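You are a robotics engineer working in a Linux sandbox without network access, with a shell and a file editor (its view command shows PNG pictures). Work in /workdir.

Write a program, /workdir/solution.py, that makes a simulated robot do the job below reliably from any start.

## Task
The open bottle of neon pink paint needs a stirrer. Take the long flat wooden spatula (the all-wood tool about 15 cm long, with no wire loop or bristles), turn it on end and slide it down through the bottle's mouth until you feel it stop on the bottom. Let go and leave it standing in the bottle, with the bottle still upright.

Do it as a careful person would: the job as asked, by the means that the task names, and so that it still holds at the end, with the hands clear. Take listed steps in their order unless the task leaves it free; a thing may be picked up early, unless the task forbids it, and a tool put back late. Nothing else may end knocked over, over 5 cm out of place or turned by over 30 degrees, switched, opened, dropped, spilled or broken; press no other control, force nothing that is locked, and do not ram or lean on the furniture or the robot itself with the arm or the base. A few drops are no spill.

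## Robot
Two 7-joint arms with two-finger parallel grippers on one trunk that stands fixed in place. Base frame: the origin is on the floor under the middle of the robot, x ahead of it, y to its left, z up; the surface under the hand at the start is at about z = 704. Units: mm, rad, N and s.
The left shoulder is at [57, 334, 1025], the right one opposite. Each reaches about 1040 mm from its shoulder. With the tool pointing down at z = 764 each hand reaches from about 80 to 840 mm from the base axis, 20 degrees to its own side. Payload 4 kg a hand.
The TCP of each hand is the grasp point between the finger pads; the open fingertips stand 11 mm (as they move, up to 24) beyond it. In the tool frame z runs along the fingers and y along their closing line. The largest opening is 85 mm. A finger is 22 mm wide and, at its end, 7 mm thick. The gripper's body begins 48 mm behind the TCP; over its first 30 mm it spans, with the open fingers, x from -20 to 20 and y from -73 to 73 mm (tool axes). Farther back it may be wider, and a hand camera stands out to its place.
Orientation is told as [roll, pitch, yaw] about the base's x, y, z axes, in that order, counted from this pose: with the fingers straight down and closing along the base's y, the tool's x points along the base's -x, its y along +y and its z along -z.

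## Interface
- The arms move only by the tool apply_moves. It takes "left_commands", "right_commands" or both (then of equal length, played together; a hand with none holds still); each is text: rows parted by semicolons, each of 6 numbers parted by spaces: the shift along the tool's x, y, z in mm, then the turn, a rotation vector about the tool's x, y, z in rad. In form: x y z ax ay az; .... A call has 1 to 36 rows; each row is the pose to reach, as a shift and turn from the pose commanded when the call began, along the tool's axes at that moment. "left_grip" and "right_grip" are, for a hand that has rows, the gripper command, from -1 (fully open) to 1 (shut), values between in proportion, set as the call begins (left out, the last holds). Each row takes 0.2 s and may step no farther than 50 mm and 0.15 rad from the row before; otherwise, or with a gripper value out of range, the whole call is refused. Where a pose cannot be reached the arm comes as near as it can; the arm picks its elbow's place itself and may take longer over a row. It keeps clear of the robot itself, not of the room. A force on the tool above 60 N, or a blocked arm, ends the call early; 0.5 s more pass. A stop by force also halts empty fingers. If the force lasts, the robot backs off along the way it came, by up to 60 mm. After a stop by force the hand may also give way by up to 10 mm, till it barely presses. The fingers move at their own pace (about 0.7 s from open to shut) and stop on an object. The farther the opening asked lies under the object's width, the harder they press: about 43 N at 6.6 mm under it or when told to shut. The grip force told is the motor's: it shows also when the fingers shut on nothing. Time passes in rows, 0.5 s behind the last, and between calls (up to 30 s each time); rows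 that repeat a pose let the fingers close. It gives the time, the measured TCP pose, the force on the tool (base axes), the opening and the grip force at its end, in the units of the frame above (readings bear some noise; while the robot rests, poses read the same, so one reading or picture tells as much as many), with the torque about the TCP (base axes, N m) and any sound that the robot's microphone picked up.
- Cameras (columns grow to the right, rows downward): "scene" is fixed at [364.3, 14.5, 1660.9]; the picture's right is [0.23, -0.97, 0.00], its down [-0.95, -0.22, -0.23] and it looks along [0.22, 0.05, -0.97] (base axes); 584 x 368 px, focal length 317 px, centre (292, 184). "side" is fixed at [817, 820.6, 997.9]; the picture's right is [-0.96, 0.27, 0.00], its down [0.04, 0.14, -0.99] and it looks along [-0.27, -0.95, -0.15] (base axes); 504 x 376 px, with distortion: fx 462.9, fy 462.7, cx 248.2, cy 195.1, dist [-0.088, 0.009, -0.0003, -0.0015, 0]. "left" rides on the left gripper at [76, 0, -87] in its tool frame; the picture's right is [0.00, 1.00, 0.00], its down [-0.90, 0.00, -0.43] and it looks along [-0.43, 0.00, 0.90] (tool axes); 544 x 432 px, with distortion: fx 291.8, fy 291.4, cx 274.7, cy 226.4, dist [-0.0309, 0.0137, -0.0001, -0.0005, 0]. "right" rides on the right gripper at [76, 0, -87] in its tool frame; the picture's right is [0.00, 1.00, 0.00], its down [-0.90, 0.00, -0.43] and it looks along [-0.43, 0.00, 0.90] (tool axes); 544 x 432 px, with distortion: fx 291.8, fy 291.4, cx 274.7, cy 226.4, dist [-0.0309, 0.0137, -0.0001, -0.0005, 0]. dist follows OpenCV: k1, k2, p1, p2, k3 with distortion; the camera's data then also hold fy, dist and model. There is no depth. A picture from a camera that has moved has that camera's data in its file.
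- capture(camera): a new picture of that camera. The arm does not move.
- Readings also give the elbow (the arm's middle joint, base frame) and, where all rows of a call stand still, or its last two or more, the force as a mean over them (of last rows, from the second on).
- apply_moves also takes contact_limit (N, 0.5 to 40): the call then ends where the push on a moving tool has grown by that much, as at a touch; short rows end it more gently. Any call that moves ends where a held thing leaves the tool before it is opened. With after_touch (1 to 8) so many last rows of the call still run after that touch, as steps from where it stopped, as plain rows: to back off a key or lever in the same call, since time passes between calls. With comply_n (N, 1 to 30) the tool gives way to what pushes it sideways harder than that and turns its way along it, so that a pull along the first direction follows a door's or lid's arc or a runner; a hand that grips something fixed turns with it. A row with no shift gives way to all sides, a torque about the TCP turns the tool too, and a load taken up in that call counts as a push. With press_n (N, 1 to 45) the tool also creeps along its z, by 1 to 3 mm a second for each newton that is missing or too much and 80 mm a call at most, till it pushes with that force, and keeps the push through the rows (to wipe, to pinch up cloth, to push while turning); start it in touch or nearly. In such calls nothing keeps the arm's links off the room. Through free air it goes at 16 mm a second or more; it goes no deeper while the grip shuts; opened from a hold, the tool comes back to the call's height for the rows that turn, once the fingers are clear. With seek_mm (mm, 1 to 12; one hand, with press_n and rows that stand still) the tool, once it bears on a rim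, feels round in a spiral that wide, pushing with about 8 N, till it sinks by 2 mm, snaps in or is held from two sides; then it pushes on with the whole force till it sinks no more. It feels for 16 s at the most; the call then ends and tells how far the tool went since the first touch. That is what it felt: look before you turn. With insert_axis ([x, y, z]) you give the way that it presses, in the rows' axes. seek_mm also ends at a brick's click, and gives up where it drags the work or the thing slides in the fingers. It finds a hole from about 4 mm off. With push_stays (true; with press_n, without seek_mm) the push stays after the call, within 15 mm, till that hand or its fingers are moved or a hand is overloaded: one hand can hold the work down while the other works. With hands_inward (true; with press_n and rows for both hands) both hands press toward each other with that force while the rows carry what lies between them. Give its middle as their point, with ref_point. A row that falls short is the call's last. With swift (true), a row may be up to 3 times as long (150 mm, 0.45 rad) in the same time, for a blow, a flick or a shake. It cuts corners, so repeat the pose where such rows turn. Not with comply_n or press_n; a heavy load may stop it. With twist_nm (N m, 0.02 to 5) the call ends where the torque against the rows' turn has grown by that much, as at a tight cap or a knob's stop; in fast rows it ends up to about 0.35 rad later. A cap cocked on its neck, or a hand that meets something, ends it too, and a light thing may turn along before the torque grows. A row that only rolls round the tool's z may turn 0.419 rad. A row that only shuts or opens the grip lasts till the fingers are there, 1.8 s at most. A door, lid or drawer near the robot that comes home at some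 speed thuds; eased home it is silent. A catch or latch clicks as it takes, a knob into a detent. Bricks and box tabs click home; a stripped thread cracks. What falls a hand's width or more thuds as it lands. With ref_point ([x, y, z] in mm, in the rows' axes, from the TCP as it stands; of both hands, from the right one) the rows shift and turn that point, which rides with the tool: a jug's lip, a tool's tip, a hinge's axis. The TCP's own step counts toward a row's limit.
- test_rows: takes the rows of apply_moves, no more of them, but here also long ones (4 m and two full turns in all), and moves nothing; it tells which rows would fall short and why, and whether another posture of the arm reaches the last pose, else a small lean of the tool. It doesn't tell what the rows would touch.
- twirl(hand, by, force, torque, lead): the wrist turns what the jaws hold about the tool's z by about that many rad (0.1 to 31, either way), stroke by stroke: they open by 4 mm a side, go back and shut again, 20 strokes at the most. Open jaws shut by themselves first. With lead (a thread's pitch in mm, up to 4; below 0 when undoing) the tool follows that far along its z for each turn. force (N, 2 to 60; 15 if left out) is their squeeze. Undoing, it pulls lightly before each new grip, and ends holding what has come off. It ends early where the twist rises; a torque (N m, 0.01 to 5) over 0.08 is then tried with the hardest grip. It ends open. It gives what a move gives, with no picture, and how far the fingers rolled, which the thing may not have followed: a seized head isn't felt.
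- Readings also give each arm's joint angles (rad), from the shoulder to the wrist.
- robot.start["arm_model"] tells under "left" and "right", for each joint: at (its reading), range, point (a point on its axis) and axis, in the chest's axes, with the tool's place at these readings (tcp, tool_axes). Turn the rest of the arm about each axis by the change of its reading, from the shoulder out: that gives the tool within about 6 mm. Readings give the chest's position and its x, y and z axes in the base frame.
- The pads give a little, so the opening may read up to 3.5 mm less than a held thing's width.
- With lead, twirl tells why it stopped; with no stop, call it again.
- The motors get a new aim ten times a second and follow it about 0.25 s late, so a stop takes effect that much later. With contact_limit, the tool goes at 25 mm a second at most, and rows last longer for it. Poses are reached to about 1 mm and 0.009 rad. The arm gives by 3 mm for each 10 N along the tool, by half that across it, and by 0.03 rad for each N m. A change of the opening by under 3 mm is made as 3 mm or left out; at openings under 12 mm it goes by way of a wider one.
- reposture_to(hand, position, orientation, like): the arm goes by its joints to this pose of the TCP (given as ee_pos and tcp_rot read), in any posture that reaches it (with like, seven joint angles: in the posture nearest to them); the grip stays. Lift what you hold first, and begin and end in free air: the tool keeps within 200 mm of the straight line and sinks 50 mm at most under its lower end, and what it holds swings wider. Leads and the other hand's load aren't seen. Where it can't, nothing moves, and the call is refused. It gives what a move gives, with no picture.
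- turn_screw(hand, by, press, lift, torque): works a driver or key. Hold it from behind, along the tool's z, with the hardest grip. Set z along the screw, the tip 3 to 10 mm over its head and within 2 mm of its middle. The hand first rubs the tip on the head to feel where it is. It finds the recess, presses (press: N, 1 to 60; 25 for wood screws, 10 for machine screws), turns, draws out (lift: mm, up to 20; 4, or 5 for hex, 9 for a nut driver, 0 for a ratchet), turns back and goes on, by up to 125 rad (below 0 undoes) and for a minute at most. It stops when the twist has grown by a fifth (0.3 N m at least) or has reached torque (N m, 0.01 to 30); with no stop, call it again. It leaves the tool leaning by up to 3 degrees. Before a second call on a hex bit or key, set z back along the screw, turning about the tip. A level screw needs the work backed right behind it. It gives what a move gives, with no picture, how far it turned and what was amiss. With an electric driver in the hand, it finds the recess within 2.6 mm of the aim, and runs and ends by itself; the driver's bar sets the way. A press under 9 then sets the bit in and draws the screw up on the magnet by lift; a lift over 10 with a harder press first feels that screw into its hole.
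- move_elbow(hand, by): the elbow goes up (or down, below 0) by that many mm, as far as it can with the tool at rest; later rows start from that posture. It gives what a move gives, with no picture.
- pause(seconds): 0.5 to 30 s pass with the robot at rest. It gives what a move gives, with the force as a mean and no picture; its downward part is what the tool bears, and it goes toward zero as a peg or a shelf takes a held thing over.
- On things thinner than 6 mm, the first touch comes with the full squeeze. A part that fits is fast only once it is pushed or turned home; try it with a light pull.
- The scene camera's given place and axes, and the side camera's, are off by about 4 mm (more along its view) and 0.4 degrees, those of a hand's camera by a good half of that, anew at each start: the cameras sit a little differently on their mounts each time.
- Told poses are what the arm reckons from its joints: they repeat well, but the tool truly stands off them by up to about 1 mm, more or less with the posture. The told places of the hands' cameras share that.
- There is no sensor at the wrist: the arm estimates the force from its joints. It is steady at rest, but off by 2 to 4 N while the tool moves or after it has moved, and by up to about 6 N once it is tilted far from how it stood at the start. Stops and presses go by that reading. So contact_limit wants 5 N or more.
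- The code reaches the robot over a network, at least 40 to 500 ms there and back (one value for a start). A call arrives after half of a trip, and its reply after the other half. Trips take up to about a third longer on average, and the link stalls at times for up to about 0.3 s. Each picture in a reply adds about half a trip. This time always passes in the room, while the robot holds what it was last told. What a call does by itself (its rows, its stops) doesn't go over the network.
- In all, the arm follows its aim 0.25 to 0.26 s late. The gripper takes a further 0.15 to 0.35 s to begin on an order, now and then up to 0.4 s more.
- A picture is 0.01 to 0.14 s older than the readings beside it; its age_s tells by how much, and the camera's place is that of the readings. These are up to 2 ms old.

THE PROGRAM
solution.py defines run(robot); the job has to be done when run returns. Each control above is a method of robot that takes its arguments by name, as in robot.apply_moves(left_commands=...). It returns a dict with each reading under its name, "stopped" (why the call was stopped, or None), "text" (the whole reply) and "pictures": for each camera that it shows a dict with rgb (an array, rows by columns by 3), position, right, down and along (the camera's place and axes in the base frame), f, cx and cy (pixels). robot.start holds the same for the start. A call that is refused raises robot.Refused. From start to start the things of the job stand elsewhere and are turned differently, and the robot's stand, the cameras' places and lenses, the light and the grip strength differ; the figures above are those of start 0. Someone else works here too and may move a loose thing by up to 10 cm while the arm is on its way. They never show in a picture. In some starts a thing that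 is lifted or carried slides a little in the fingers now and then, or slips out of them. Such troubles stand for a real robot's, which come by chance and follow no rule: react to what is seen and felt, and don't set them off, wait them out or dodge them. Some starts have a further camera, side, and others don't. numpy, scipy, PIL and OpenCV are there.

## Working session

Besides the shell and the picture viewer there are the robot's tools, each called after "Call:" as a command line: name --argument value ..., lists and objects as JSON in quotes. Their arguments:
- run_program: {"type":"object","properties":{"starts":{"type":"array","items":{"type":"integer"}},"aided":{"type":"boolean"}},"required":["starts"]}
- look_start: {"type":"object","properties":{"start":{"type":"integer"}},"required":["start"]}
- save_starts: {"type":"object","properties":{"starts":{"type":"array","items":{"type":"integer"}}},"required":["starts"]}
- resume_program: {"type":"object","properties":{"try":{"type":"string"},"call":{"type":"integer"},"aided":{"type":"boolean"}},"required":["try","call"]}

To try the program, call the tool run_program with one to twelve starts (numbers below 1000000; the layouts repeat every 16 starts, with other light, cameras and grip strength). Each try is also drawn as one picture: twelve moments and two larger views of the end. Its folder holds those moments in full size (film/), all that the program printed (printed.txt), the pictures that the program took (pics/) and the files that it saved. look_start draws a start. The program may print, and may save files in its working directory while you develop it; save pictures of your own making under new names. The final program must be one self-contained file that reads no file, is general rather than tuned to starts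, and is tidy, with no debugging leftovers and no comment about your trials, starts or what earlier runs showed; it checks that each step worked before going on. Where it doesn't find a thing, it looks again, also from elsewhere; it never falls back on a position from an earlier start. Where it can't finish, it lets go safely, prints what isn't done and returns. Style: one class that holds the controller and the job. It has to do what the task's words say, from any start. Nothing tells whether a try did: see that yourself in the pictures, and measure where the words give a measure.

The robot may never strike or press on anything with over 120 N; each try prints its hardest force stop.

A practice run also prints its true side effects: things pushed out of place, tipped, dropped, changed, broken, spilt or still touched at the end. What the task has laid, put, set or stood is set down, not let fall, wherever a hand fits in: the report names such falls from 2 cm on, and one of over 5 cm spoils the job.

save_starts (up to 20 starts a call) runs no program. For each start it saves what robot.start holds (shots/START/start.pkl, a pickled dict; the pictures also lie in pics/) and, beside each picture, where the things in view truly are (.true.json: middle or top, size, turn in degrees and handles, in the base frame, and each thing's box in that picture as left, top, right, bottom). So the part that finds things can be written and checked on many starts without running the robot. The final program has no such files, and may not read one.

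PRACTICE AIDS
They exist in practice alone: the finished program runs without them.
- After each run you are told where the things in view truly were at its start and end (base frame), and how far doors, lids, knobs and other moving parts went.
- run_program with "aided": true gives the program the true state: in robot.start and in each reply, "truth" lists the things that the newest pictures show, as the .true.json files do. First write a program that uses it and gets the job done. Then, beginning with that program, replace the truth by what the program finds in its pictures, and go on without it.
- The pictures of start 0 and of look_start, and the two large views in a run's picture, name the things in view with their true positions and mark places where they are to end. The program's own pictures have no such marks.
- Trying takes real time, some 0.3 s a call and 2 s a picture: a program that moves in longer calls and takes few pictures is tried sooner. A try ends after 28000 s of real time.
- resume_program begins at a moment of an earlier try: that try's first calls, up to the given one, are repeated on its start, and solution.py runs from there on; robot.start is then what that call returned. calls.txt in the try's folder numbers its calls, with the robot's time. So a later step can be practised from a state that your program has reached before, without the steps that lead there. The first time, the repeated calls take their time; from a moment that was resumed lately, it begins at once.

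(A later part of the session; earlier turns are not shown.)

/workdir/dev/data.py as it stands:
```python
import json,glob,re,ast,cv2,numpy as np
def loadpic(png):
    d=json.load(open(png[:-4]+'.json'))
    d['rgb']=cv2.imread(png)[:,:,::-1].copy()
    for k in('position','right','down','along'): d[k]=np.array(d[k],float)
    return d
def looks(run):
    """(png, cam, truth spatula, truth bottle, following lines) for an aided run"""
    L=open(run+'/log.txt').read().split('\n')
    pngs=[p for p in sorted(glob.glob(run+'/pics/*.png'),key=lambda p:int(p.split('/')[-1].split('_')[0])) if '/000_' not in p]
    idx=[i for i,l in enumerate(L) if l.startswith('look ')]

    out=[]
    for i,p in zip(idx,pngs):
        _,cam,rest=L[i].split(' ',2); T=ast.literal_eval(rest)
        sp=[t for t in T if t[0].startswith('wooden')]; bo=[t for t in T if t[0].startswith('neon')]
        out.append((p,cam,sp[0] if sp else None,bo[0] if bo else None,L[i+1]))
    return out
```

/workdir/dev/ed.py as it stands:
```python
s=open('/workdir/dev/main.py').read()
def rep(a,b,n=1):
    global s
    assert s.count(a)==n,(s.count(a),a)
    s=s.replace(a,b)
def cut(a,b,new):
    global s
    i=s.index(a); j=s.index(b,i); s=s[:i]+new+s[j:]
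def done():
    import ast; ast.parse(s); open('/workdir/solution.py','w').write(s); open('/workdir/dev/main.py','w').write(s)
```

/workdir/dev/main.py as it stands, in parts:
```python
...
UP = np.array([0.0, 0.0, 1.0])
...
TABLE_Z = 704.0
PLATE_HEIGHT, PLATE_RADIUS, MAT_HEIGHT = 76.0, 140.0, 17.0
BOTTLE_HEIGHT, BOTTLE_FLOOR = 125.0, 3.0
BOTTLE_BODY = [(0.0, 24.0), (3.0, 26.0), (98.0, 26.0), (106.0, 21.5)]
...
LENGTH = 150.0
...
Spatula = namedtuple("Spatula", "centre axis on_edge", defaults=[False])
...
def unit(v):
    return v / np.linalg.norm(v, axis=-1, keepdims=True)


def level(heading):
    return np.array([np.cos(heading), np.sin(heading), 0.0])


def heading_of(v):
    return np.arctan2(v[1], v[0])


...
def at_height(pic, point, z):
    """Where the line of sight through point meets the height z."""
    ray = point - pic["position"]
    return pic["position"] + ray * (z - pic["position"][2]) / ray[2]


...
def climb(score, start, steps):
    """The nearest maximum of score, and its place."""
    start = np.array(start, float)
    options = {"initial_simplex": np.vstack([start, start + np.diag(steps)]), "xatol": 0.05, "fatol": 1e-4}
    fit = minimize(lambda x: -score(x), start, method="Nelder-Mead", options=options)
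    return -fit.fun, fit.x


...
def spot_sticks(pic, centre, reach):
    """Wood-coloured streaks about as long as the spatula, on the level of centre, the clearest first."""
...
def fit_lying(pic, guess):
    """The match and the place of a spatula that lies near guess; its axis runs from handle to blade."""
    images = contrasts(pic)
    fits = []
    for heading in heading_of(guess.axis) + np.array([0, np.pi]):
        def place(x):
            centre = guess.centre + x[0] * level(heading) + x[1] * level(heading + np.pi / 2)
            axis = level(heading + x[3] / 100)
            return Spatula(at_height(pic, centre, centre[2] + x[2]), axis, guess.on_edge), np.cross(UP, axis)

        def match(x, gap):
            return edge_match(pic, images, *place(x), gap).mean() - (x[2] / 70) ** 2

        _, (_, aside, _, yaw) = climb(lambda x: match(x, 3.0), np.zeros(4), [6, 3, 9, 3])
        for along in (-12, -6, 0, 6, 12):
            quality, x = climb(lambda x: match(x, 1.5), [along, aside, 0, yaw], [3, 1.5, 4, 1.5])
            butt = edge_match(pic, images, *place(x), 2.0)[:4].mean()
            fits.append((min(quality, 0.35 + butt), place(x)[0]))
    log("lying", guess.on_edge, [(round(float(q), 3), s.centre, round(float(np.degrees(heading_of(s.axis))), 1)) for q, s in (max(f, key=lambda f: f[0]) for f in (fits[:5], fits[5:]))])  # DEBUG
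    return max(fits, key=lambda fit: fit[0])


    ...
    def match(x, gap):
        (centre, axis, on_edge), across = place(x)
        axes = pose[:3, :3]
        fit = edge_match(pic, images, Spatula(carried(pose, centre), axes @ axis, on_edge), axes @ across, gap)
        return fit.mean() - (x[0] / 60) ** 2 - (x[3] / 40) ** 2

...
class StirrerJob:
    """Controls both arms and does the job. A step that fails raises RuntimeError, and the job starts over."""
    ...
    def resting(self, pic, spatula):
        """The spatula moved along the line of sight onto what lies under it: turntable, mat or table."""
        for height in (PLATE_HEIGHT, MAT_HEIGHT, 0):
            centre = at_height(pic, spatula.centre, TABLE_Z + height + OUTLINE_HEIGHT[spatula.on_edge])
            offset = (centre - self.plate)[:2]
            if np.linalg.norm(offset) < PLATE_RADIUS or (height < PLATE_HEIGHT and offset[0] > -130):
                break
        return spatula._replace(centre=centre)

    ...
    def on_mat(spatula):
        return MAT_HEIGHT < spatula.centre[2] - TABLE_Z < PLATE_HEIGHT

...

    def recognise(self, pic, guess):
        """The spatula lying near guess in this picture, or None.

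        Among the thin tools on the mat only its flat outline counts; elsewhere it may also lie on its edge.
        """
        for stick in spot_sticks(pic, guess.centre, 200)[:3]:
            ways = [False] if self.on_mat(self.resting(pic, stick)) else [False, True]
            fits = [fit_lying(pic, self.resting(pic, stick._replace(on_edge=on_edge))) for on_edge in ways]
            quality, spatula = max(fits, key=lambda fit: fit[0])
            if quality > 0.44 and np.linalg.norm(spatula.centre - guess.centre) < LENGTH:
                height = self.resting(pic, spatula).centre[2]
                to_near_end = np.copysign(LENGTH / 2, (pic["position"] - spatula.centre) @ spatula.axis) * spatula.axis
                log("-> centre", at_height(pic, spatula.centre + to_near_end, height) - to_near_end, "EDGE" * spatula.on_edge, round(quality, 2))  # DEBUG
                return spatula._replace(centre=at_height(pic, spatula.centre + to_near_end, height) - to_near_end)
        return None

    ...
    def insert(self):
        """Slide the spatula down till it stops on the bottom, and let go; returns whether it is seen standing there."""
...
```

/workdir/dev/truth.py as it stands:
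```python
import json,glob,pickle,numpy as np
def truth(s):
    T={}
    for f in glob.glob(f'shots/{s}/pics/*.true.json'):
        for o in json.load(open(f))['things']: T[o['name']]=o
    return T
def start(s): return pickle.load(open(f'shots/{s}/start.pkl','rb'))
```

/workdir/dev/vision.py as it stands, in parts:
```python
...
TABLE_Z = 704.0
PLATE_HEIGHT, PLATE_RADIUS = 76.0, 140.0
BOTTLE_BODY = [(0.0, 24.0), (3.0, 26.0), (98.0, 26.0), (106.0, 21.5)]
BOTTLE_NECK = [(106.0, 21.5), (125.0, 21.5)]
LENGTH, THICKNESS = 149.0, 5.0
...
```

Call:
run_program --starts '[108,109]' --aided false

```text
start 108: the program ran to its end; ended at 139 s after 74 calls; force stops 0; side effects: none; picture: runs/023_start108/film.png
truly, at the start (base frame, mm): wooden modelling spatula middle [811.0, 113.0, 783.0], turned -31.0 degrees; pink paint top [356.0, -15.0, 708.0], turned 104.0 degrees; neon pink paint cap middle [450.0, -230.0, 715.0], turned -90.0 degrees; white tissue ball middle [695.0, -242.0, 770.0], turned -90.0 degrees; neon pink paint bottle middle [356.0, -15.0, 766.0], turned 104.0 degrees; lime pencil middle [765.0, -160.0, 803.0], turned 0.0 degrees; blue paint tube middle [690.0, -306.0, 813.0], turned -98.0 degrees; black pastel box middle [748.0, -213.0, 770.0], turned -78.0 degrees; glue cap middle [798.0, -218.0, 825.0], turned -90.0 degrees; dark purple paint cap middle [785.0, -280.0, 845.0], turned -90.0 degrees; neon yellow paint cap middle [722.0, -367.0, 854.0], turned -90.0 degrees; small glue bottle middle [798.0, -218.0, 782.0], turned -90.0 degrees; dark purple paint bottle middle [785.0, -280.0, 794.0], turned -90.0 degrees; round yellow sponge middle [790.0, -78.0, 728.0]; neon yellow paint bottle middle [722.0, -367.0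, 800.0], turned -90.0 degrees; purple paint caddy middle [764.0, -311.0, 768.0], turned -90.0 degrees
truly, at the end (base frame, mm): wooden modelling spatula middle [353.0, -23.0, 783.0], turned -90.0 degrees; pink paint top [356.0, -15.0, 708.0], turned 104.0 degrees; crimson paint cap middle [690.0, -443.0, 894.0], turned -90.0 degrees; neon pink paint cap middle [450.0, -230.0, 715.0], turned -90.0 degrees; crimson paint bottle middle [690.0, -443.0, 821.0], turned -90.0 degrees; neon yellow paint cap middle [722.0, -367.0, 854.0], turned -90.0 degrees; blue paint tube middle [690.0, -306.0, 813.0], turned -98.0 degrees; fixative spray button middle [762.0, -444.0, 902.0], slid to -0.0 (shut 0.0, open 3.0); brown jar lid middle [634.0, -643.0, 772.0], turned -90.0 degrees; neon yellow paint bottle middle [722.0, -367.0, 800.0], turned -90.0 degrees; blue tube's cap middle [690.0, -306.0, 752.0], turned -98.0 degrees; fixative spray middle [762.0, -444.0, 814.0], turned -98.0 degrees; brown slip jar middle [634.0, -643.0, 740.0], turned -90.0 degrees
truly, parts that move: fixative spray button slides from 0 (shut) to 3 (open) mm: -0 at the start, -0 to -0 on the way, -0 at the end; turntable plate turns from 0 (shut) to 360 (open) degrees: -0 at the start, -0 to 0.7 on the way, 0.5 at the end
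Trouble: the spatula is not in the fingers
The spatula stands in the bottle.

start 109: the program ran to its end; ended at 146 s after 68 calls; force stops 0; side effects: none; picture: runs/023_start109/film.png
truly, at the start (base frame, mm): wooden modelling spatula middle [818.0, 130.0, 783.0], turned 73.0 degrees; pink paint top [407.0, 32.0, 708.0], turned 66.0 degrees; neon pink paint cap middle [500.0, -280.0, 715.0], turned -90.0 degrees; neon pink paint bottle middle [407.0, 32.0, 766.0], turned 66.0 degrees; white tissue ball middle [745.0, -292.0, 770.0], turned -90.0 degrees; dry clay scrap middle [810.0, 341.0, 777.0], turned 135.0 degrees; dry clay scrap middle [810.0, 323.0, 773.0], turned -155.0 degrees; lime pencil middle [815.0, -210.0, 803.0], turned 0.0 degrees; blue paint tube middle [740.0, -356.0, 813.0], turned -98.0 degrees; dry clay scrap middle [816.0, 349.0, 769.0], turned 132.0 degrees; dry clay scrap middle [813.0, 336.0, 762.0], turned 163.0 degrees; dry clay scrap middle [825.0, 305.0, 772.0], turned -115.0 degrees; dry clay scrap middle [818.0, 315.0, 762.0], turned -148.0 degrees; black pastel box middle [798.0, -263.0, 770.0], turned -78.0 degrees; dry clay scrap middle [833.0, 351.0, 777.0], turned 108.0 degrees; dry clay scrap middle [839.0, 302.0, 778.0], turned -14.0 degrees
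truly, at the end (base frame, mm): wooden modelling spatula middle [409.0, 39.0, 782.0], turned 67.0 degrees; pink paint top [407.0, 32.0, 708.0], turned 66.0 degrees; neon pink paint cap middle [500.0, -280.0, 715.0], turned -90.0 degrees; crimson paint cap middle [740.0, -493.0, 894.0], turned -90.0 degrees; crimson paint bottle middle [740.0, -493.0, 821.0], turned -90.0 degrees; neon yellow paint cap middle [772.0, -417.0, 854.0], turned -90.0 degrees; blue paint tube middle [740.0, -356.0, 813.0], turned -98.0 degrees
truly, parts that move: turntable plate turns from 0 (shut) to 360 (open) degrees: -0 at the start, -0.6 to 1.2 on the way, 1.2 at the end
The spatula is no longer where it was.
The spatula stands in the bottle.
```

```bash
cd /workdir && cp dev/main.py solution.py && for s in 60 51 50 61 53 59; do echo $s; tail -2 runs/022_start$s/calls.txt | cut -c1-160; done; cat dev/show.py
```

```text
60
22 43.3 s apply_moves
23 43.3 s capture
51
26 63.6 s apply_moves
27 64.1 s capture
50
26 52.5 s apply_moves
27 52.7 s capture
61
26 52.6 s apply_moves
27 52.8 s capture
53
22 45.1 s apply_moves
23 45.2 s capture
59
22 43.7 s apply_moves
23 43.9 s capture
import sys,re
# compact view of a run's log
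for run in sys.argv[1:]:
    print('==',run); out=[]
    for l in open(run+'/log.txt'):
        l=l.rstrip()
        if l.startswith(('stick','   fit c','lying','plate','bottle')): continue
        if l.startswith('   t '):
            m=re.match(r'\s+t (\S+) (\w)\w+ corner (\[.*?\]) F .*? open (\S+) (\S+) q \[.*?\](.*)',l)
            if not m or not m[6].strip(): continue
            out.append(f't{m[1]} STOP z{m[3].strip("[]").split()[2]} '+('touch' if 'force on the tool changed' in m[6] else m[6][:110])); continue
        if l.startswith('look'):
            m=re.search(r"wooden mo', \[(.*?)\], (\S+), (\S+)\)",l); s=('S'+m[1].replace('.0','').replace(' ','')+'/'+m[2][:-2]+'/'+m[3]) if m else ''
            out.append(l.split()[1][0].upper()+':'+s); continue
        if l.startswith('   true hold'): out.append('hold%.1f'%float(l.split()[2])); continue
        if l.startswith('held'): out.append(re.sub(r'\s+',' ',l.replace('pitch, yaw deg','').replace('aside, slide',''))); continue
        if l.startswith('test'): out.append('test:'+l.split()[1][0]+' '+(re.search(r'\(row \d+: (.{0,22})',l) or [0,''])[1]); continue
        out.append(re.sub(r'\s+',' ',l.replace('Spatula(centre=array','').replace('axis=array','')))
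    print(' | '.join(out))
```

Call:
resume_program --try "022_start60" --call 23 --aided true

```text
start 60: the program ran to its end; ended at 295 s after 178 calls; force stops 0; side effects: none; picture: runs/024_start60/film.png
truly, at the start (base frame, mm): wooden modelling spatula middle [810.0, 113.0, 783.0], turned -31.0 degrees; pink paint top [356.0, -15.0, 708.0], turned 104.0 degrees; neon pink paint cap middle [450.0, -230.0, 715.0], turned -90.0 degrees; blue paint tube middle [690.0, -306.0, 813.0], turned -98.0 degrees; dry clay scrap middle [760.0, 374.0, 773.0], turned -155.0 degrees; dry clay scrap middle [760.0, 391.0, 777.0], turned 135.0 degrees; dry clay scrap middle [775.0, 355.0, 772.0], turned -115.0 degrees; dry clay scrap middle [762.0, 386.0, 762.0], turned 163.0 degrees; dry clay scrap middle [768.0, 365.0, 762.0], turned -148.0 degrees; dry clay scrap middle [766.0, 399.0, 769.0], turned 132.0 degrees; white tissue ball middle [695.0, -242.0, 770.0], turned -90.0 degrees; dry clay scrap middle [789.0, 352.0, 778.0], turned -14.0 degrees; neon yellow paint cap middle [722.0, -367.0, 854.0], turned -90.0 degrees; dry clay scrap middle [782.0, 402.0, 777.0], turned 108.0 degrees; dry clay scrap middle [786.0, 383.0, 774.0], turned -61.0 degrees; flat wooden stick middle [801.0, 379.0, 788.0], turned 22.0 degrees
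truly, at the end (base frame, mm): wooden modelling spatula middle [359.0, -11.0, 782.0], turned 42.0 degrees; pink paint top [356.0, -15.0, 708.0], turned 104.0 degrees; crimson paint cap middle [690.0, -443.0, 894.0], turned -90.0 degrees; neon pink paint cap middle [450.0, -230.0, 715.0], turned -90.0 degrees; crimson paint bottle middle [690.0, -443.0, 821.0], turned -90.0 degrees; neon yellow paint cap middle [722.0, -367.0, 854.0], turned -90.0 degrees; fixative spray button middle [762.0, -444.0, 902.0], slid to -0.0 (shut 0.0, open 3.0); blue paint tube middle [690.0, -306.0, 813.0], turned -98.0 degrees; brown jar lid middle [634.0, -643.0, 772.0], turned -90.0 degrees; neon yellow paint bottle middle [722.0, -367.0, 800.0], turned -90.0 degrees; blue tube's cap middle [690.0, -306.0, 752.0], turned -98.0 degrees; fixative spray middle [762.0, -444.0, 814.0], turned -98.0 degrees; brown slip jar middle [634.0, -643.0, 740.0], turned -90.0 degrees
truly, parts that move: fixative spray button slides from 0 (shut) to 3 (open) mm: -0 at the start, -0 to -0 on the way, -0 at the end; turntable plate turns from 0 (shut) to 360 (open) degrees: -0 at the start, -0.2 to 0.4 on the way, -0.2 at the end
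The spatula is no longer where it was.
The spatula is no longer where it was.
The spatula is no longer where it was.
Trouble: the spatula does not go into the mouth
Trouble: the spatula is not in the fingers
The spatula stands in the bottle.
```

```bash
cd /workdir && python dev/show.py runs/024_start60
```

```text
== runs/024_start60
S:S660,91,716/-17/170 | route right 25 z 1024.0 1024.0 | hover ('right', False, 45.0) [50. 0.] | R:S660,91,716/-17/170 | -> centre [668.3 87.4 709. ] 0.76 | route right 2 z 798.0 798.0 | hover ('right', True, 12.0) [50. 0.] | R:S660,91,716/-17/170 | -> centre [662.4 89.1 709. ] 0.86 | route right 2 z 798.0 798.0 | hover ('right', False, 45.0) [50. 0.] | R:S660,91,716/-17/170 | -> centre [668. 87.9 709. ] 0.79 | route right 2 z 798.0 798.0 | hover ('right', True, 12.0) [50. 0.] | R:S660,91,716/-17/170 | -> centre [667.4 88. 709. ] 0.78 | R:S660,91,716/-17/170 | -> centre [681.3 83.6 709. ] 0.71 | R:S660,91,716/-17/170 | -> centre [668.4 87.4 709. ] 0.75 | route right 1 z 798.0 798.0 | hover ('right', True, 12.0) [50. 0.] | R:S660,91,716/-17/170 | -> centre [667.6 87.7 709. ] 0.79 | R:S660,91,716/-17/170 | -> centre [664.8 88.1 709. ] 0.77 | R:S660,91,716/-17/170 | -> centre [669. 87.8 709. ] 0.78 | route right 1 z 798.0 798.0 | hover ('right', True, 12.0) [50. 0.] | R:S660,91,716/-17/170 | -> centre [662.9 88.7 709. ] 0.84 | route right 2 z 798.0 798.0 | hover ('right', False, 45.0) [50. 0.] | R:S660,91,716/-17/170 | -> centre [667.9 87.9 709. ] 0.78 | route right 2 z 798.0 798.0 | hover ('right', True, 12.0) [50. 0.] | R:S660,91,716/-17/170 | -> centre [667.4 87.8 709. ] 0.79 | R:S660,91,716/-17/170 | -> centre [684.6 82.2 709. ] 0.71 | R:S660,91,716/-17/170 | -> centre [667.7 87.6 709. ] 0.76 | route right 24 z 846.0 1024.0 | S:S660,91,716/-17/170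 | route left 13 z 1025.0 1048.0 | L:S660,91,716/-17/170 | route left 8 z 1048.0 1050.0 | L:S660,91,716/-17/170 | route left 13 z 1050.0 1050.0 | UNWIND left [-2.491, -0.286, -1.841, 1.803, -0.297, 1.278, 0.731] | route right 24 z 1024.0 1024.0 | hover ('right', False, 45.0) [50. 0.] | R:S660,91,716/-17/170 | -> centre [667.7 89.1 709. ] 0.77 | route right 2 z 799.0 799.0 | hover ('right', True, 12.0) [50. 0.] | R:S660,91,716/-17/170 | -> centre [662.6 89.3 709. ] 0.85 | route right 2 z 798.0 798.0 | hover ('right', False, 45.0) [50. 0.] | R:S660,91,716/-17/170 | -> centre [668.1 87.8 709. ] 0.76 | route right 2 z 798.0 798.0 | hover ('right', True, 12.0) [50. 0.] | R:S660,91,716/-17/170 | -> centre [662.3 89. 709. ] 0.86 | route right 2 z 798.0 798.0 | hover ('right', False, 45.0) [50. 0.] | R:S660,91,716/-17/170 | -> centre [667.9 87.4 709. ] 0.75 | route right 2 z 798.0 798.0 | hover ('right', True, 12.0) [50. 0.] | R:S660,91,716/-17/170 | -> centre [667.4 87.9 709. ] 0.78 | R:S660,91,716/-17/170 | -> centre [668.6 87.2 709. ] 0.74 | t152.1 STOP z703.6 touch | R:S660,89,746/-17/170 | hold20.3 | held 0.639 [-5.6 0.8] [0.2 1. ] | route right 23 z 788.0 1032.0 loaded | R:S365,-33,947/138/60 | hold21.8 | held 0.474 [0.6 7.5] [-1.6 -0.5] | R:S355,11,928/140/67 | hold21.3 | held 0.455 [3.1 7.5] [-1.3 -0.5] | R:S346,4,851/141/69 | hold22.0 | inside 0.015 | mouth 0.0 | route right 4 z 1025.0 1032.0 loaded | R:S386,-28,933/143/69 | hold15.1 | held 0.423 [3.7 6.6] [-1.1 -1.3] | R:S354,9,921/143/70 | hold15.6 | held 0.433 [5.8 6.8] [-1. -1.] | R:S346,3,843/145/72 | hold15.0 | inside 0.015 | mouth 0.0 | route right 4 z 1024.0 1033.0 loaded | R:S386,-31,933/145/72 | hold15.3 | held 0.433 [0.6 7. ] [-0.6 0.1] | R:S353,11,924/141/67 | hold15.5 | held 0.428 [2.4 7.3] [-1.2 0.9] | R:S350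,12,843/123/69 | hold11.6 | inside 0.015 | mouth 0.0 | route right 4 z 1024.0 1033.0 loaded | R:S389,-22,932/124/69 | hold11.4 | held 0.482 [ 5.6 -1.3] [-0.4 -6.5] | R:S342,0,912/123/72 | hold11.9 | held 0.437 [ 3. -0.8] [-0.4 -2.5] | R:S342,5,839/123/69 | hold11.8 | inside 0.015 | mouth 0.0 | TROUBLE the spatula does not go into the mouth | lay ([505., 78., 709.]), ([0., 1., 0.]), on_edge=False) | route right 30 z 1055.0 1055.0 loaded | S:S504,75,741/91/156 | t213.0 STOP z712.6  stopped in row 4 (right hand): the held thing left the tool; the commanded pose is now the measured one | TROUBLE the spatula is not in the fingers | route right 24 z 766.0 1024.0 | S:S500,103,707/87/180 | test:r joint 4 at its end (1  | test:r joint 6, 7 at its end  | route left 16 z 1025.0 1025.0 | L:S500,103,707/87/180 | mouth 0.0 | route left 16 z 930.0 1024.0 | S:S500,103,707/87/180 | route right 22 z 1024.0 1024.0 | hover ('right', True, 12.0) [50. 0.] | R:S500,103,707/87/180 | -> centre [500.7 105.3 709. ] 0.93 | route right 22 z 828.0 1024.0 | route left 23 z 1025.0 1025.0 | hover ('left', True, 12.0) [50. 0.] | L:S500,103,707/87/180 | -> centre [501.4 101.8 709. ] 0.9 | L:S500,103,707/87/180 | -> centre [501. 103.8 709. ] 0.91 | t259.2 STOP z703.6 touch | L:S500,103,737/88/180 | hold11.2 | held 0.873 [-2.3 -0.4] [0.1 0.1] | route left 30 z 788.0 1032.0 loaded | L:S384,17,928/46/87 | hold11.0 | held 0.799 [-1.8 -0.4] [-0.8 0.3] | L:S354,-18,916/37/88 | hold11.7 | held 0.792 [-1.9 -0.3] [-0.8 0.1] | L:S352,-20,839/47/88 | hold11.5 | inside 0.015 | mouth 0.222 | t284.8 STOP z846.7 touch | t286.3 STOP z846.7 touch | tip [351.8 -17.2 708.4] | L:S351,-19,783/24/88 | hold11.4 | L:S359,-11,782/42/78 | mouth 0.425 | route left 16 z 936.0 1024.0
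```

View /workdir/runs/024_start60/film.png

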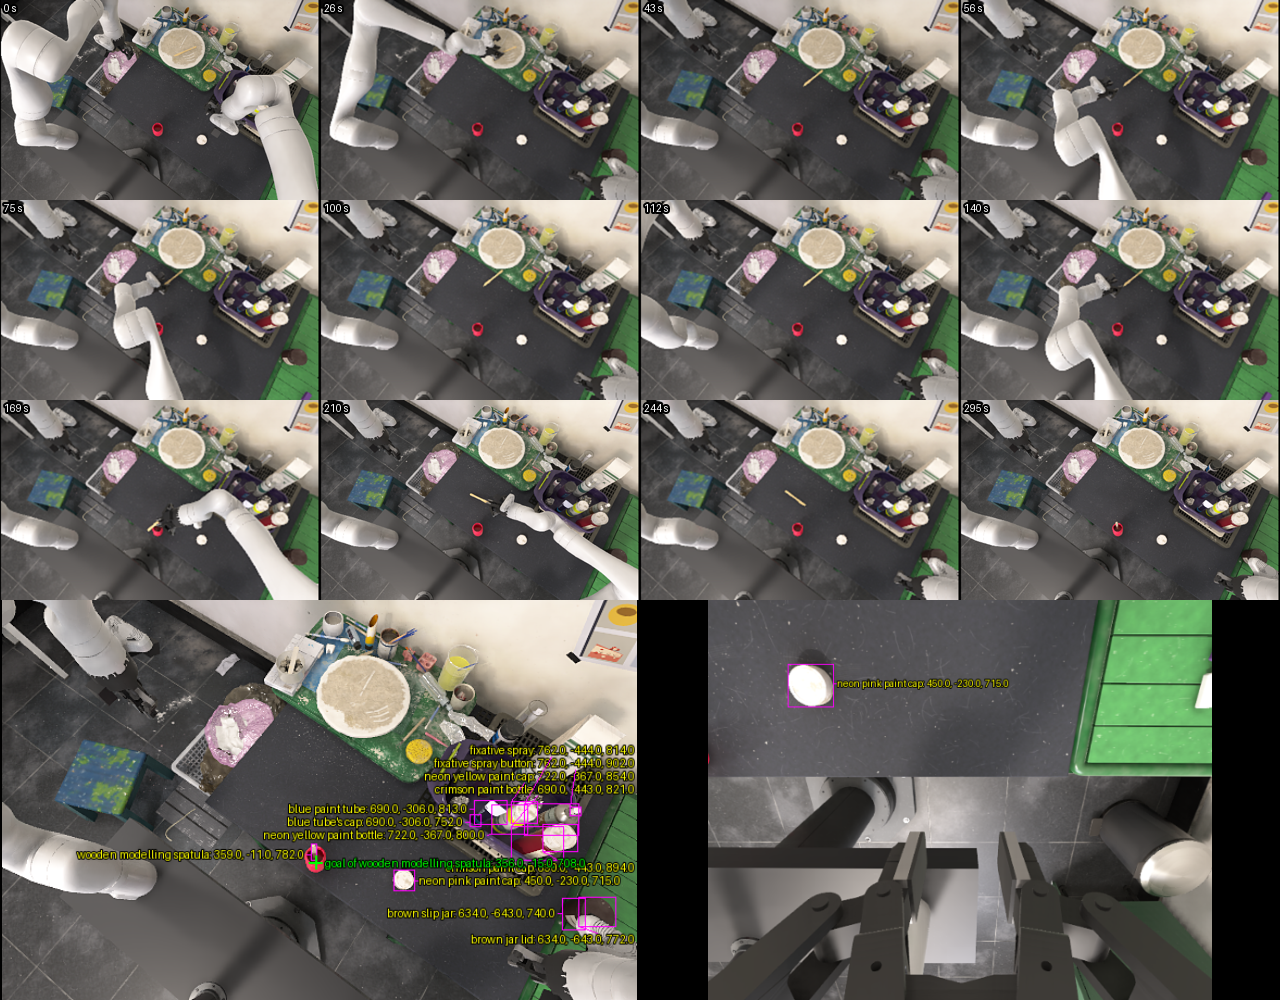

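```bash
cd /workdir && ls runs/024_start60/pics | grep png | head -60 | tr '\n' ' '; echo; cat dev/t12.py; cat dev/tile.py; grep -h "^held" runs/01[5-9]*/log.txt runs/021*/log.txt 2>/dev/null | awk '{print $2}' | sort -n | awk '{a[NR]=$1} END{print NR; for(i=1;i<=25;i++) printf "%s ", a[i]; print "median", a[int(NR/2)]}'; grep "^lying" runs/024_start60/log.txt | head -14
```

```text
031_scene.png 032_scene.png 037_right.png 042_right.png 046_right.png 051_right.png 053_right.png 056_right.png 060_right.png 063_right.png 065_right.png 070_right.png 074_right.png 079_right.png 081_right.png 084_right.png 088_scene.png 091_left.png 095_left.png 105_right.png 109_right.png 114_right.png 118_right.png 123_right.png 127_right.png 129_right.png 136_right.png 140_right.png 142_right.png 146_right.png 150_right.png 152_right.png 156_right.png 160_right.png 162_right.png 166_right.png 170_right.png 172_right.png 176_right.png 180_scene.png 186_scene.png 191_left.png 194_scene.png 198_right.png 205_left.png 207_left.png 214_left.png 217_left.png 219_left.png 223_left.png 227_left.png 232_left.png 
# offline: inspect() and fit_held() on all aided runs
import sys; sys.path.insert(0,'.'); sys.path.insert(0,'dev')
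import numpy as np, solution as S, pickle, os
from data import *
from truth import start
from multiprocessing import Pool
np.set_printoptions(precision=1,suppress=True,linewidth=200)
class R: pass
def lying(a):
    run,p,cam,sp,plate=a; L=[]
    S.log=lambda *a:L.append(a)
    pic=loadpic(p); c=np.array(sp[1])+[0,0,2]; ax=S.level(np.radians(sp[2]+180))
    r=R(); r.start=start(0); job=S.StirrerJob(r); job.plate=plate; job.look=lambda h:pic
    s=job.inspect(cam,S.Spatula(c,ax))
    qs=' '.join(f"{'E' if l[1] else 'F'}{l[2][0][0]:.2f}/{l[2][1][0]:.2f}" for l in L if l[0]=='lying')
    out=f'{p[5:].replace("/pics/"," ")[:-4]} z{sp[1][2]:.0f} t{sp[3]} cam {(pic["position"]-c)@ax:.0f} {(pic["position"]-c)[2]:.0f}: {qs}'
    if s is None: return out+' NONE',None
    e=s.centre-c
    return out+f' al{e@ax:.1f} la{e@np.cross(S.UP,ax):.1f} dir{s.axis@ax:.0f} edge{s.on_edge}',(e@ax,e@np.cross(S.UP,ax),s.axis@ax,pic['position'][2]-c[2],s.on_edge==(abs(sp[3]-90)<20))
def held(a):
    run,p,cam,sp,g,mount=a; L=[]
    S.log=lambda *a:L.append(a)
    pic=loadpic(p); C=S.matrix(np.array([pic['right'],pic['down'],pic['along']]).T,pic['position']); pose=C@np.linalg.inv(mount)
    q,h=S.fit_held(pic,pose,g); e=S.carried(np.linalg.inv(pose),np.array(sp[1]))-h.centre
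    return f'{p[5:].replace("/pics/"," ")[:-4]} {g.hold:.0f} q{q:.2f} {L[0][3]} {L[0][5]} along{e@h.axis:.1f} e{e}',(q,L[0][3][0],e@h.axis,g.hold)
J=[];H=[]
for run in sorted(sum((glob.glob(g) for g in sys.argv[2:]),[])):
    T=open(run+'/log.txt').read(); Ls=T.split('\n')
    m=re.search(r'plate \[(.*)\]',T)
    if not m: continue
    plate=np.array([float(x) for x in m[1].split()]); seen=set()
    idx=[i for i,l in enumerate(Ls) if l.startswith('look ')]
    for i,(p,cam,sp,bo,nxt) in zip(idx,looks(run)):
        if sp is None or cam=='scene': continue
        if 'true hold' in nxt:
            if not Ls[i+2].startswith('held'): continue
            hv=[l for l in Ls[:i] if l.startswith('hover')][-1]; m=re.match(r"hover \('(\w+)', (\w+), (\S+)\) \[\s*(\S+)",hv)
            g=S.Grasp(cam,m[2]=='True',float(m[3]),np.radians(float(m[4])),0,False,None,'EDGE' in [l for l in Ls[:i] if l.startswith('-> centre')][-1])
            p0=loadpic(f'{run}/pics/000_{cam}.png'); n=int(run.split('start')[1])
            if not os.path.exists(f'shots/{n}/start.pkl'): continue
            r=R(); r.start=pickle.load(open(f'shots/{n}/start.pkl','rb'))
            mount=np.linalg.inv(S.StirrerJob(r).pose(cam))@S.matrix(np.array([p0['right'],p0['down'],p0['along']]).T,p0['position'])
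            H.append((run,p,cam,sp,g,mount)); continue
        if sp[1][2]>790 or 730<sp[1][2]<783 or not (nxt.startswith("stick") or p.endswith("012_start12/pics/012_left.png")): continue
        key=(cam,tuple(sp[1]),round(loadpic(p)['position'][2]/30))
        if key not in seen: seen.add(key); J.append((run,p,cam,sp,plate))
with Pool(2) as P:
    if 'l' in sys.argv[1]:
        res=P.map(lying,J)
        for o,v in res:
            if 'v' in sys.argv[1] or v is None or abs(v[0])>4.5 or v[2]<0.9 or not v[4]: print(o)
        V=np.array([v for o,v in res if v and v[2]>0.9]); lo=V[:,3]<175
        print(len(res),'low al',V[lo,0].mean().round(1),V[lo,0].std().round(1),abs(V[lo,0]).max().round(1),'high',V[~lo,0].mean().round(1),V[~lo,0].std().round(1))
    if 'h' in sys.argv[1]:
        res=P.map(held,H)
        for o,v in res:
            if 'v' in sys.argv[1] or v[0]<0.55 or abs(v[1])>4 or abs(v[2])>3: print(o)
        V=np.array([v for o,v in res]); k=V[:,3]<20; print(len(V),'handle',V[k].mean(0),V[k].std(0),'min q',V[:,0].min())
import sys,cv2,numpy as np,pickle
out=sys.argv[1]; cols=int(sys.argv[2]); sc=float(sys.argv[3]); ims=[]
for f in sys.argv[4:]:
    im=pickle.load(open(f,'rb'))[0]['rgb'][:,:,::-1] if f.endswith('pkl') else cv2.imread(f)
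    im=cv2.resize(im,None,fx=sc,fy=sc,interpolation=cv2.INTER_CUBIC if sc>1 else cv2.INTER_AREA)
    cv2.putText(im,'/'.join(f.split('/')[-3:])[-34:],(4,16),0,0.5,(0,255,255),1); ims.append(im)
h=max(i.shape[0] for i in ims); w=max(i.shape[1] for i in ims)
rows=-(-len(ims)//cols); M=np.zeros((rows*h,cols*w,3),np.uint8)
for k,i in enumerate(ims): M[k//cols*h:k//cols*h+i.shape[0],k%cols*w:k%cols*w+i.shape[1]]=i
cv2.imwrite(out,M)
107
0.557 0.564 0.606 0.618 0.62 0.637 0.637 0.642 0.646 0.647 0.648 0.651 0.656 0.66 0.661 0.661 0.662 0.671 0.674 0.676 0.681 0.683 0.694 0.697 0.697 median 0.785
lying False [(0.738, array([679.3,  84.2, 713.2]), 162.7), (0.757, array([667.2,  87.8, 712.7]), -16.9)]
lying True [(0.467, array([678.2,  81.5, 714.6]), 163.8), (0.49, array([672.3,  86.8, 717.2]), -13.8)]
lying False [(0.855, array([659.4,  90. , 715.6]), 163.2), (0.765, array([667.1,  87.8, 712.1]), -17.0)]
lying True [(0.512, array([654.4,  91.6, 718.9]), 165.0), (0.505, array([660.6,  90.6, 716.8]), -14.7)]
lying False [(0.777, array([682.5,  83.5, 712.1]), 162.8), (0.789, array([666.8,  88.3, 712.4]), -16.8)]
lying True [(0.523, array([672.8,  86.9, 718.4]), 159.6), (0.537, array([661.7,  87.2, 715.9]), -18.1)]
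lying False [(0.771, array([684.1,  82.7, 713.2]), 163.1), (0.779, array([666.3,  88.4, 711.3]), -16.8)]
lying True [(0.511, array([674.4,  86.3, 717.8]), 159.4), (0.518, array([675.2,  84.7, 716. ]), -20.6)]
lying False [(0.708, array([680.4,  83.8, 713.3]), 163.1), (0.668, array([669.8,  86.9, 712.1]), -16.9)]
lying True [(0.473, array([676.1,  85.7, 716.4]), 159.8), (0.501, array([664.3,  85.7, 714.4]), -18.1)]
lying False [(0.734, array([681.7,  83.7, 713. ]), 162.9), (0.746, array([666.6,  88. , 713.3]), -17.1)]
lying True [(0.455, array([682.3,  80.5, 712.3]), 164.1), (0.472, array([661.2,  90.4, 716.1]), -14.5)]
lying False [(0.784, array([681.7,  83.2, 713.9]), 163.0), (0.795, array([666.3,  88.1, 711.8]), -16.8)]
lying True [(0.521, array([672.7,  86.4, 716.8]), 159.4), (0.381, array([684. ,  79.5, 711.8]), -17.8)]
```

```bash
cd /workdir && P=runs/024_start60/pics; python dev/tile.py /tmp/a.png 3 0.8 $P/037_right.png $P/042_right.png $P/053_right.png $P/136_right.png $P/142_right.png $P/146_right.png; cat dev/data.py
```

```text
import json,glob,re,ast,cv2,numpy as np
def loadpic(png):
    d=json.load(open(png[:-4]+'.json'))
    d['rgb']=cv2.imread(png)[:,:,::-1].copy()
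    for k in('position','right','down','along'): d[k]=np.array(d[k],float)
    return d
def looks(run):
    """(png, cam, truth spatula, truth bottle, following lines) for an aided run"""
    L=open(run+'/log.txt').read().split('\n')
    pngs=[p for p in sorted(glob.glob(run+'/pics/*.png'),key=lambda p:int(p.split('/')[-1].split('_')[0])) if '/000_' not in p]
    idx=[i for i,l in enumerate(L) if l.startswith('look ')]

    out=[]
    for i,p in zip(idx,pngs):
        _,cam,rest=L[i].split(' ',2); T=ast.literal_eval(rest)
        sp=[t for t in T if t[0].startswith('wooden')]; bo=[t for t in T if t[0].startswith('neon')]
        out.append((p,cam,sp[0] if sp else None,bo[0] if bo else None,L[i+1]))
    return out
```

View /tmp/a.png

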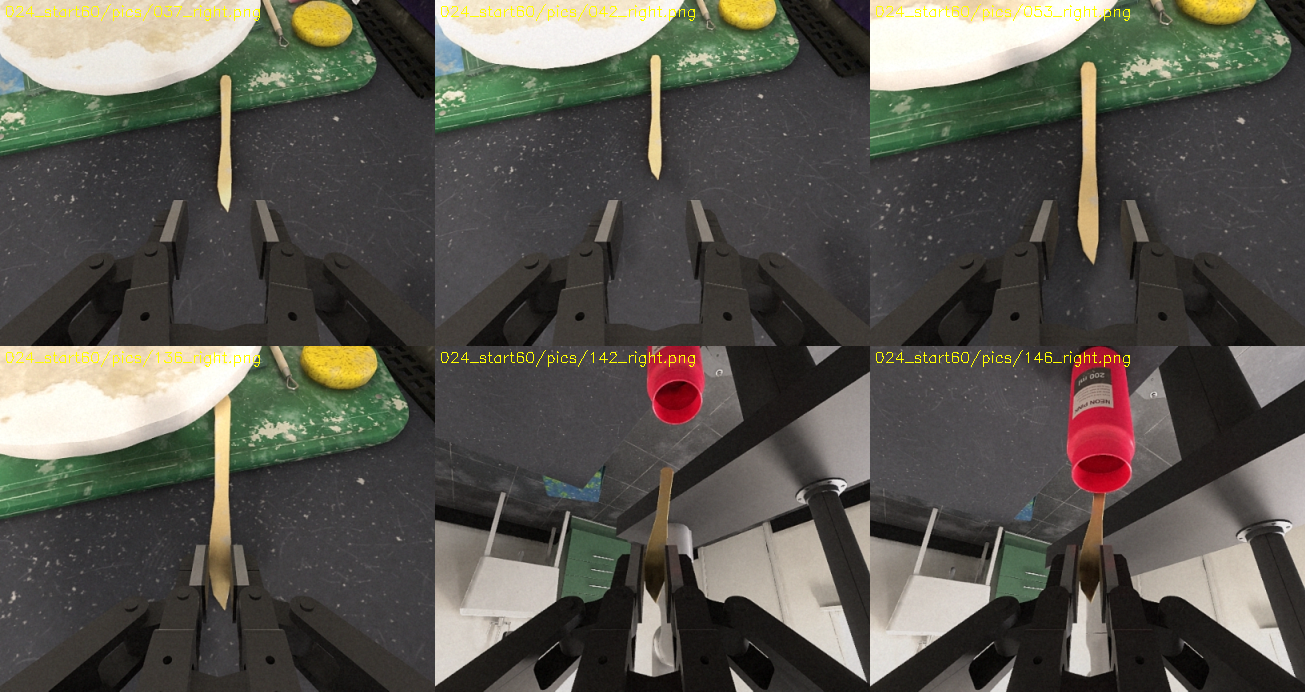

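```bash
cd /workdir && cp dev/main.py dev/sol_v5.py && python - <<'E'
import sys; sys.path.insert(0,'/workdir/dev')
from ed import *
rep('''PLATE_HEIGHT, PLATE_RADIUS, MAT_HEIGHT = 76.0, 140.0, 17.0
''','''PLATE_HEIGHT, PLATE_RADIUS = 76.0, 140.0
MAT_HEIGHT, MAT_FRONT = 17.0, -130.0  # the front edge is counted from the turntable's middle
''')
rep("offset[0] > -130):","offset[0] > MAT_FRONT):")
rep('''    for heading in heading_of(guess.axis) + np.array([0, np.pi]):
        def place(x):
            centre = guess.centre + x[0] * level(heading) + x[1] * level(heading + np.pi / 2)
            axis = level(heading + x[3] / 100)
            return Spatula(at_height(pic, centre, centre[2] + x[2]), axis, guess.on_edge), np.cross(UP, axis)
''','''    for along in (guess.axis, -guess.axis):
        def place(x):
            across = unit(np.cross(UP, along))
            centre, axis = guess.centre + x[0] * along + x[1] * across, unit(along + x[3] / 100 * across)
            return Spatula(at_height(pic, centre, centre[2] + x[2]), axis, guess.on_edge), unit(np.cross(UP, axis))
''')
rep('''        for along in (-12, -6, 0, 6, 12):
            quality, x = climb(lambda x: match(x, 1.5), [along, aside, 0, yaw], [3, 1.5, 4, 1.5])''','''        for slide in (-12, -6, 0, 6, 12):
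            quality, x = climb(lambda x: match(x, 1.5), [slide, aside, 0, yaw], [3, 1.5, 4, 1.5])''')
rep('''    def recognise(self, pic, guess):
        """The spatula lying near guess in this picture, or None.

        Among the thin tools on the mat only its flat outline counts; elsewhere it may also lie on its edge.
        """
        for stick in spot_sticks(pic, guess.centre, 200)[:3]:
            ways = [False] if self.on_mat(self.resting(pic, stick)) else [False, True]
            fits = [fit_lying(pic, self.resting(pic, stick._replace(on_edge=on_edge))) for on_edge in ways]
            quality, spatula = max(fits, key=lambda fit: fit[0])
            if quality > 0.44 and np.linalg.norm(spatula.centre - guess.centre) < LENGTH:
                height = self.resting(pic, spatula).centre[2]
                to_near_end = np.copysign(LENGTH / 2, (pic["position"] - spatula.centre) @ spatula.axis) * spatula.axis
''','''    def postures(self, pic, stick):
        """The ways the spatula may lie here: flat, on its edge, or with one end up on the mat.

        Among the thin tools on the mat only its flat outline counts.
        """
        flat = self.resting(pic, stick)
        if self.on_mat(flat):
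            return [flat]
        ways = [flat, self.resting(pic, stick._replace(on_edge=True))]
        far_end = flat.centre + np.copysign(LENGTH / 2, flat.axis[0]) * flat.axis
        if far_end[2] < TABLE_Z + MAT_HEIGHT and (far_end - self.plate)[0] > MAT_FRONT:
            centre = at_height(pic, flat.centre, flat.centre[2] + 12)
            ways.append(Spatula(centre, unit(far_end - flat.centre + 12 * UP)))
        return ways

    def recognise(self, pic, guess):
        """The spatula lying near guess in this picture, or None."""
        for stick in spot_sticks(pic, guess.centre, 200)[:3]:
            quality, spatula = max((fit_lying(pic, way) for way in self.postures(pic, stick)), key=lambda fit: fit[0])
            if quality > 0.44 and np.linalg.norm(spatula.centre - guess.centre) < LENGTH:
                to_near_end = np.copysign(LENGTH / 2, (pic["position"] - spatula.centre) @ spatula.axis) * spatula.axis
                height = self.resting(pic, spatula).centre[2] + 2 * max(to_near_end[2], 0)
''')
done()
E
cat > dev/t13.py <<'E'
import sys; sys.path.insert(0,'.'); sys.path.insert(0,'dev')
import numpy as np, solution as S
from data import *
from truth import start
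np.set_printoptions(precision=1,suppress=True,linewidth=200)
class R: pass
r=R(); r.start=start(0); job=S.StirrerJob(r); job.plate=np.array([828,147,780.])
for n in (37,42,46,51,53,56,60,63,65,81,84,105,109,129):
    L=[]; S.log=lambda *a:L.append(a)
    pic=loadpic(f'runs/024_start60/pics/{n:03d}_right.png')
    s=job.recognise(pic,S.Spatula(np.array([665,88,709.]),S.level(0)))
    print(n,' '.join(f"{l[2][0][0]:.2f}/{l[2][1][0]:.2f}" for l in L if l[0]=='lying'),s.centre,np.round(s.axis*10,1))
E
python dev/t13.py; time python dev/t12.py l 'runs/017*' 'runs/018*'
```

```text
37 0.40/0.76 0.50/0.52 0.82/0.89 [660.4  89.7 720.8] [-9.5  2.8 -1.6]
42 0.85/0.77 0.51/0.52 0.80/0.88 [660.8  89.7 720.8] [-9.5  2.8 -1.6]
46 0.41/0.79 0.48/0.54 0.86/0.93 [660.3  89.8 720.8] [-9.5  2.8 -1.6]
51 0.77/0.78 0.51/0.52 0.85/0.92 [660.2  89.8 720.8] [-9.5  2.8 -1.6]
53 0.71/0.72 0.43/0.50 0.78/0.86 [660.9  89.4 720.8] [-9.5  2.8 -1.6]
56 0.37/0.75 0.37/0.51 0.81/0.88 [660.7  89.7 720.8] [-9.5  2.8 -1.6]
60 0.78/0.80 0.52/0.55 0.86/0.93 [660.2  89.5 720.8] [-9.5  2.8 -1.6]
63 0.78/0.69 0.48/0.51 0.80/0.87 [661.6  89.1 720.8] [-9.5  2.8 -1.6]
65 0.78/0.78 0.53/0.54 0.86/0.92 [661.   89.7 720.8] [-9.5  2.8 -1.6]
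81 0.75/0.71 0.45/0.51 0.78/0.85 [661.1  89.2 720.8] [-9.5  2.8 -1.6]
84 0.75/0.76 0.44/0.48 0.82/0.90 [659.8  89.6 720.8] [-9.5  2.8 -1.6]
105 0.68/0.77 0.49/0.50 0.83/0.91 [658.9  90.1 720.8] [-9.5  2.8 -1.6]
109 0.85/0.75 0.48/0.53 0.79/0.87 [660.1  90.  720.8] [-9.5  2.8 -1.6]
129 0.73/0.74 0.46/0.51 0.80/0.87 [661.3  88.9 720.8] [-9.5  2.8 -1.6]
017_start22 020_right z783 t0 cam 41 147: F0.39/0.32 E0.24/0.24 F0.26/0.28 F0.39/0.32 E0.24/0.24 F0.26/0.28 F0.39/0.32 E0.24/0.24 F0.26/0.28 NONE
017_start22 025_right z783 t0 cam 114 221: F0.46/0.43 E0.34/0.32 al-46.2 la-3.6 dir-1 edgeFalse
017_start24 045_left z707 t0 cam -20 148: F0.61/0.61 E0.42/0.44 al0.3 la0.0 dir-1 edgeFalse
017_start28 052_right z707 t0 cam -177 204: F0.89/0.84 E0.52/0.53 al-6.7 la-1.4 dir1 edgeFalse
017_start29 019_right z783 t0 cam -1 146: F0.40/0.42 E0.22/0.22 F0.40/0.42 E0.22/0.22 F0.40/0.42 E0.22/0.22 NONE
017_start42 012_left z783 t0 cam 126 213: F0.65/0.58 E0.42/0.43 al4.5 la-1.0 dir1 edgeFalse
018_start35 021_left z783 t0 cam -37 147: F0.33/0.40 F0.33/0.40 F0.33/0.40 NONE
105 low al 0.4 1.7 4.4 high -0.1 2.0
real	0m45.019s
user	1m21.496s
sys	0m2.047s
```

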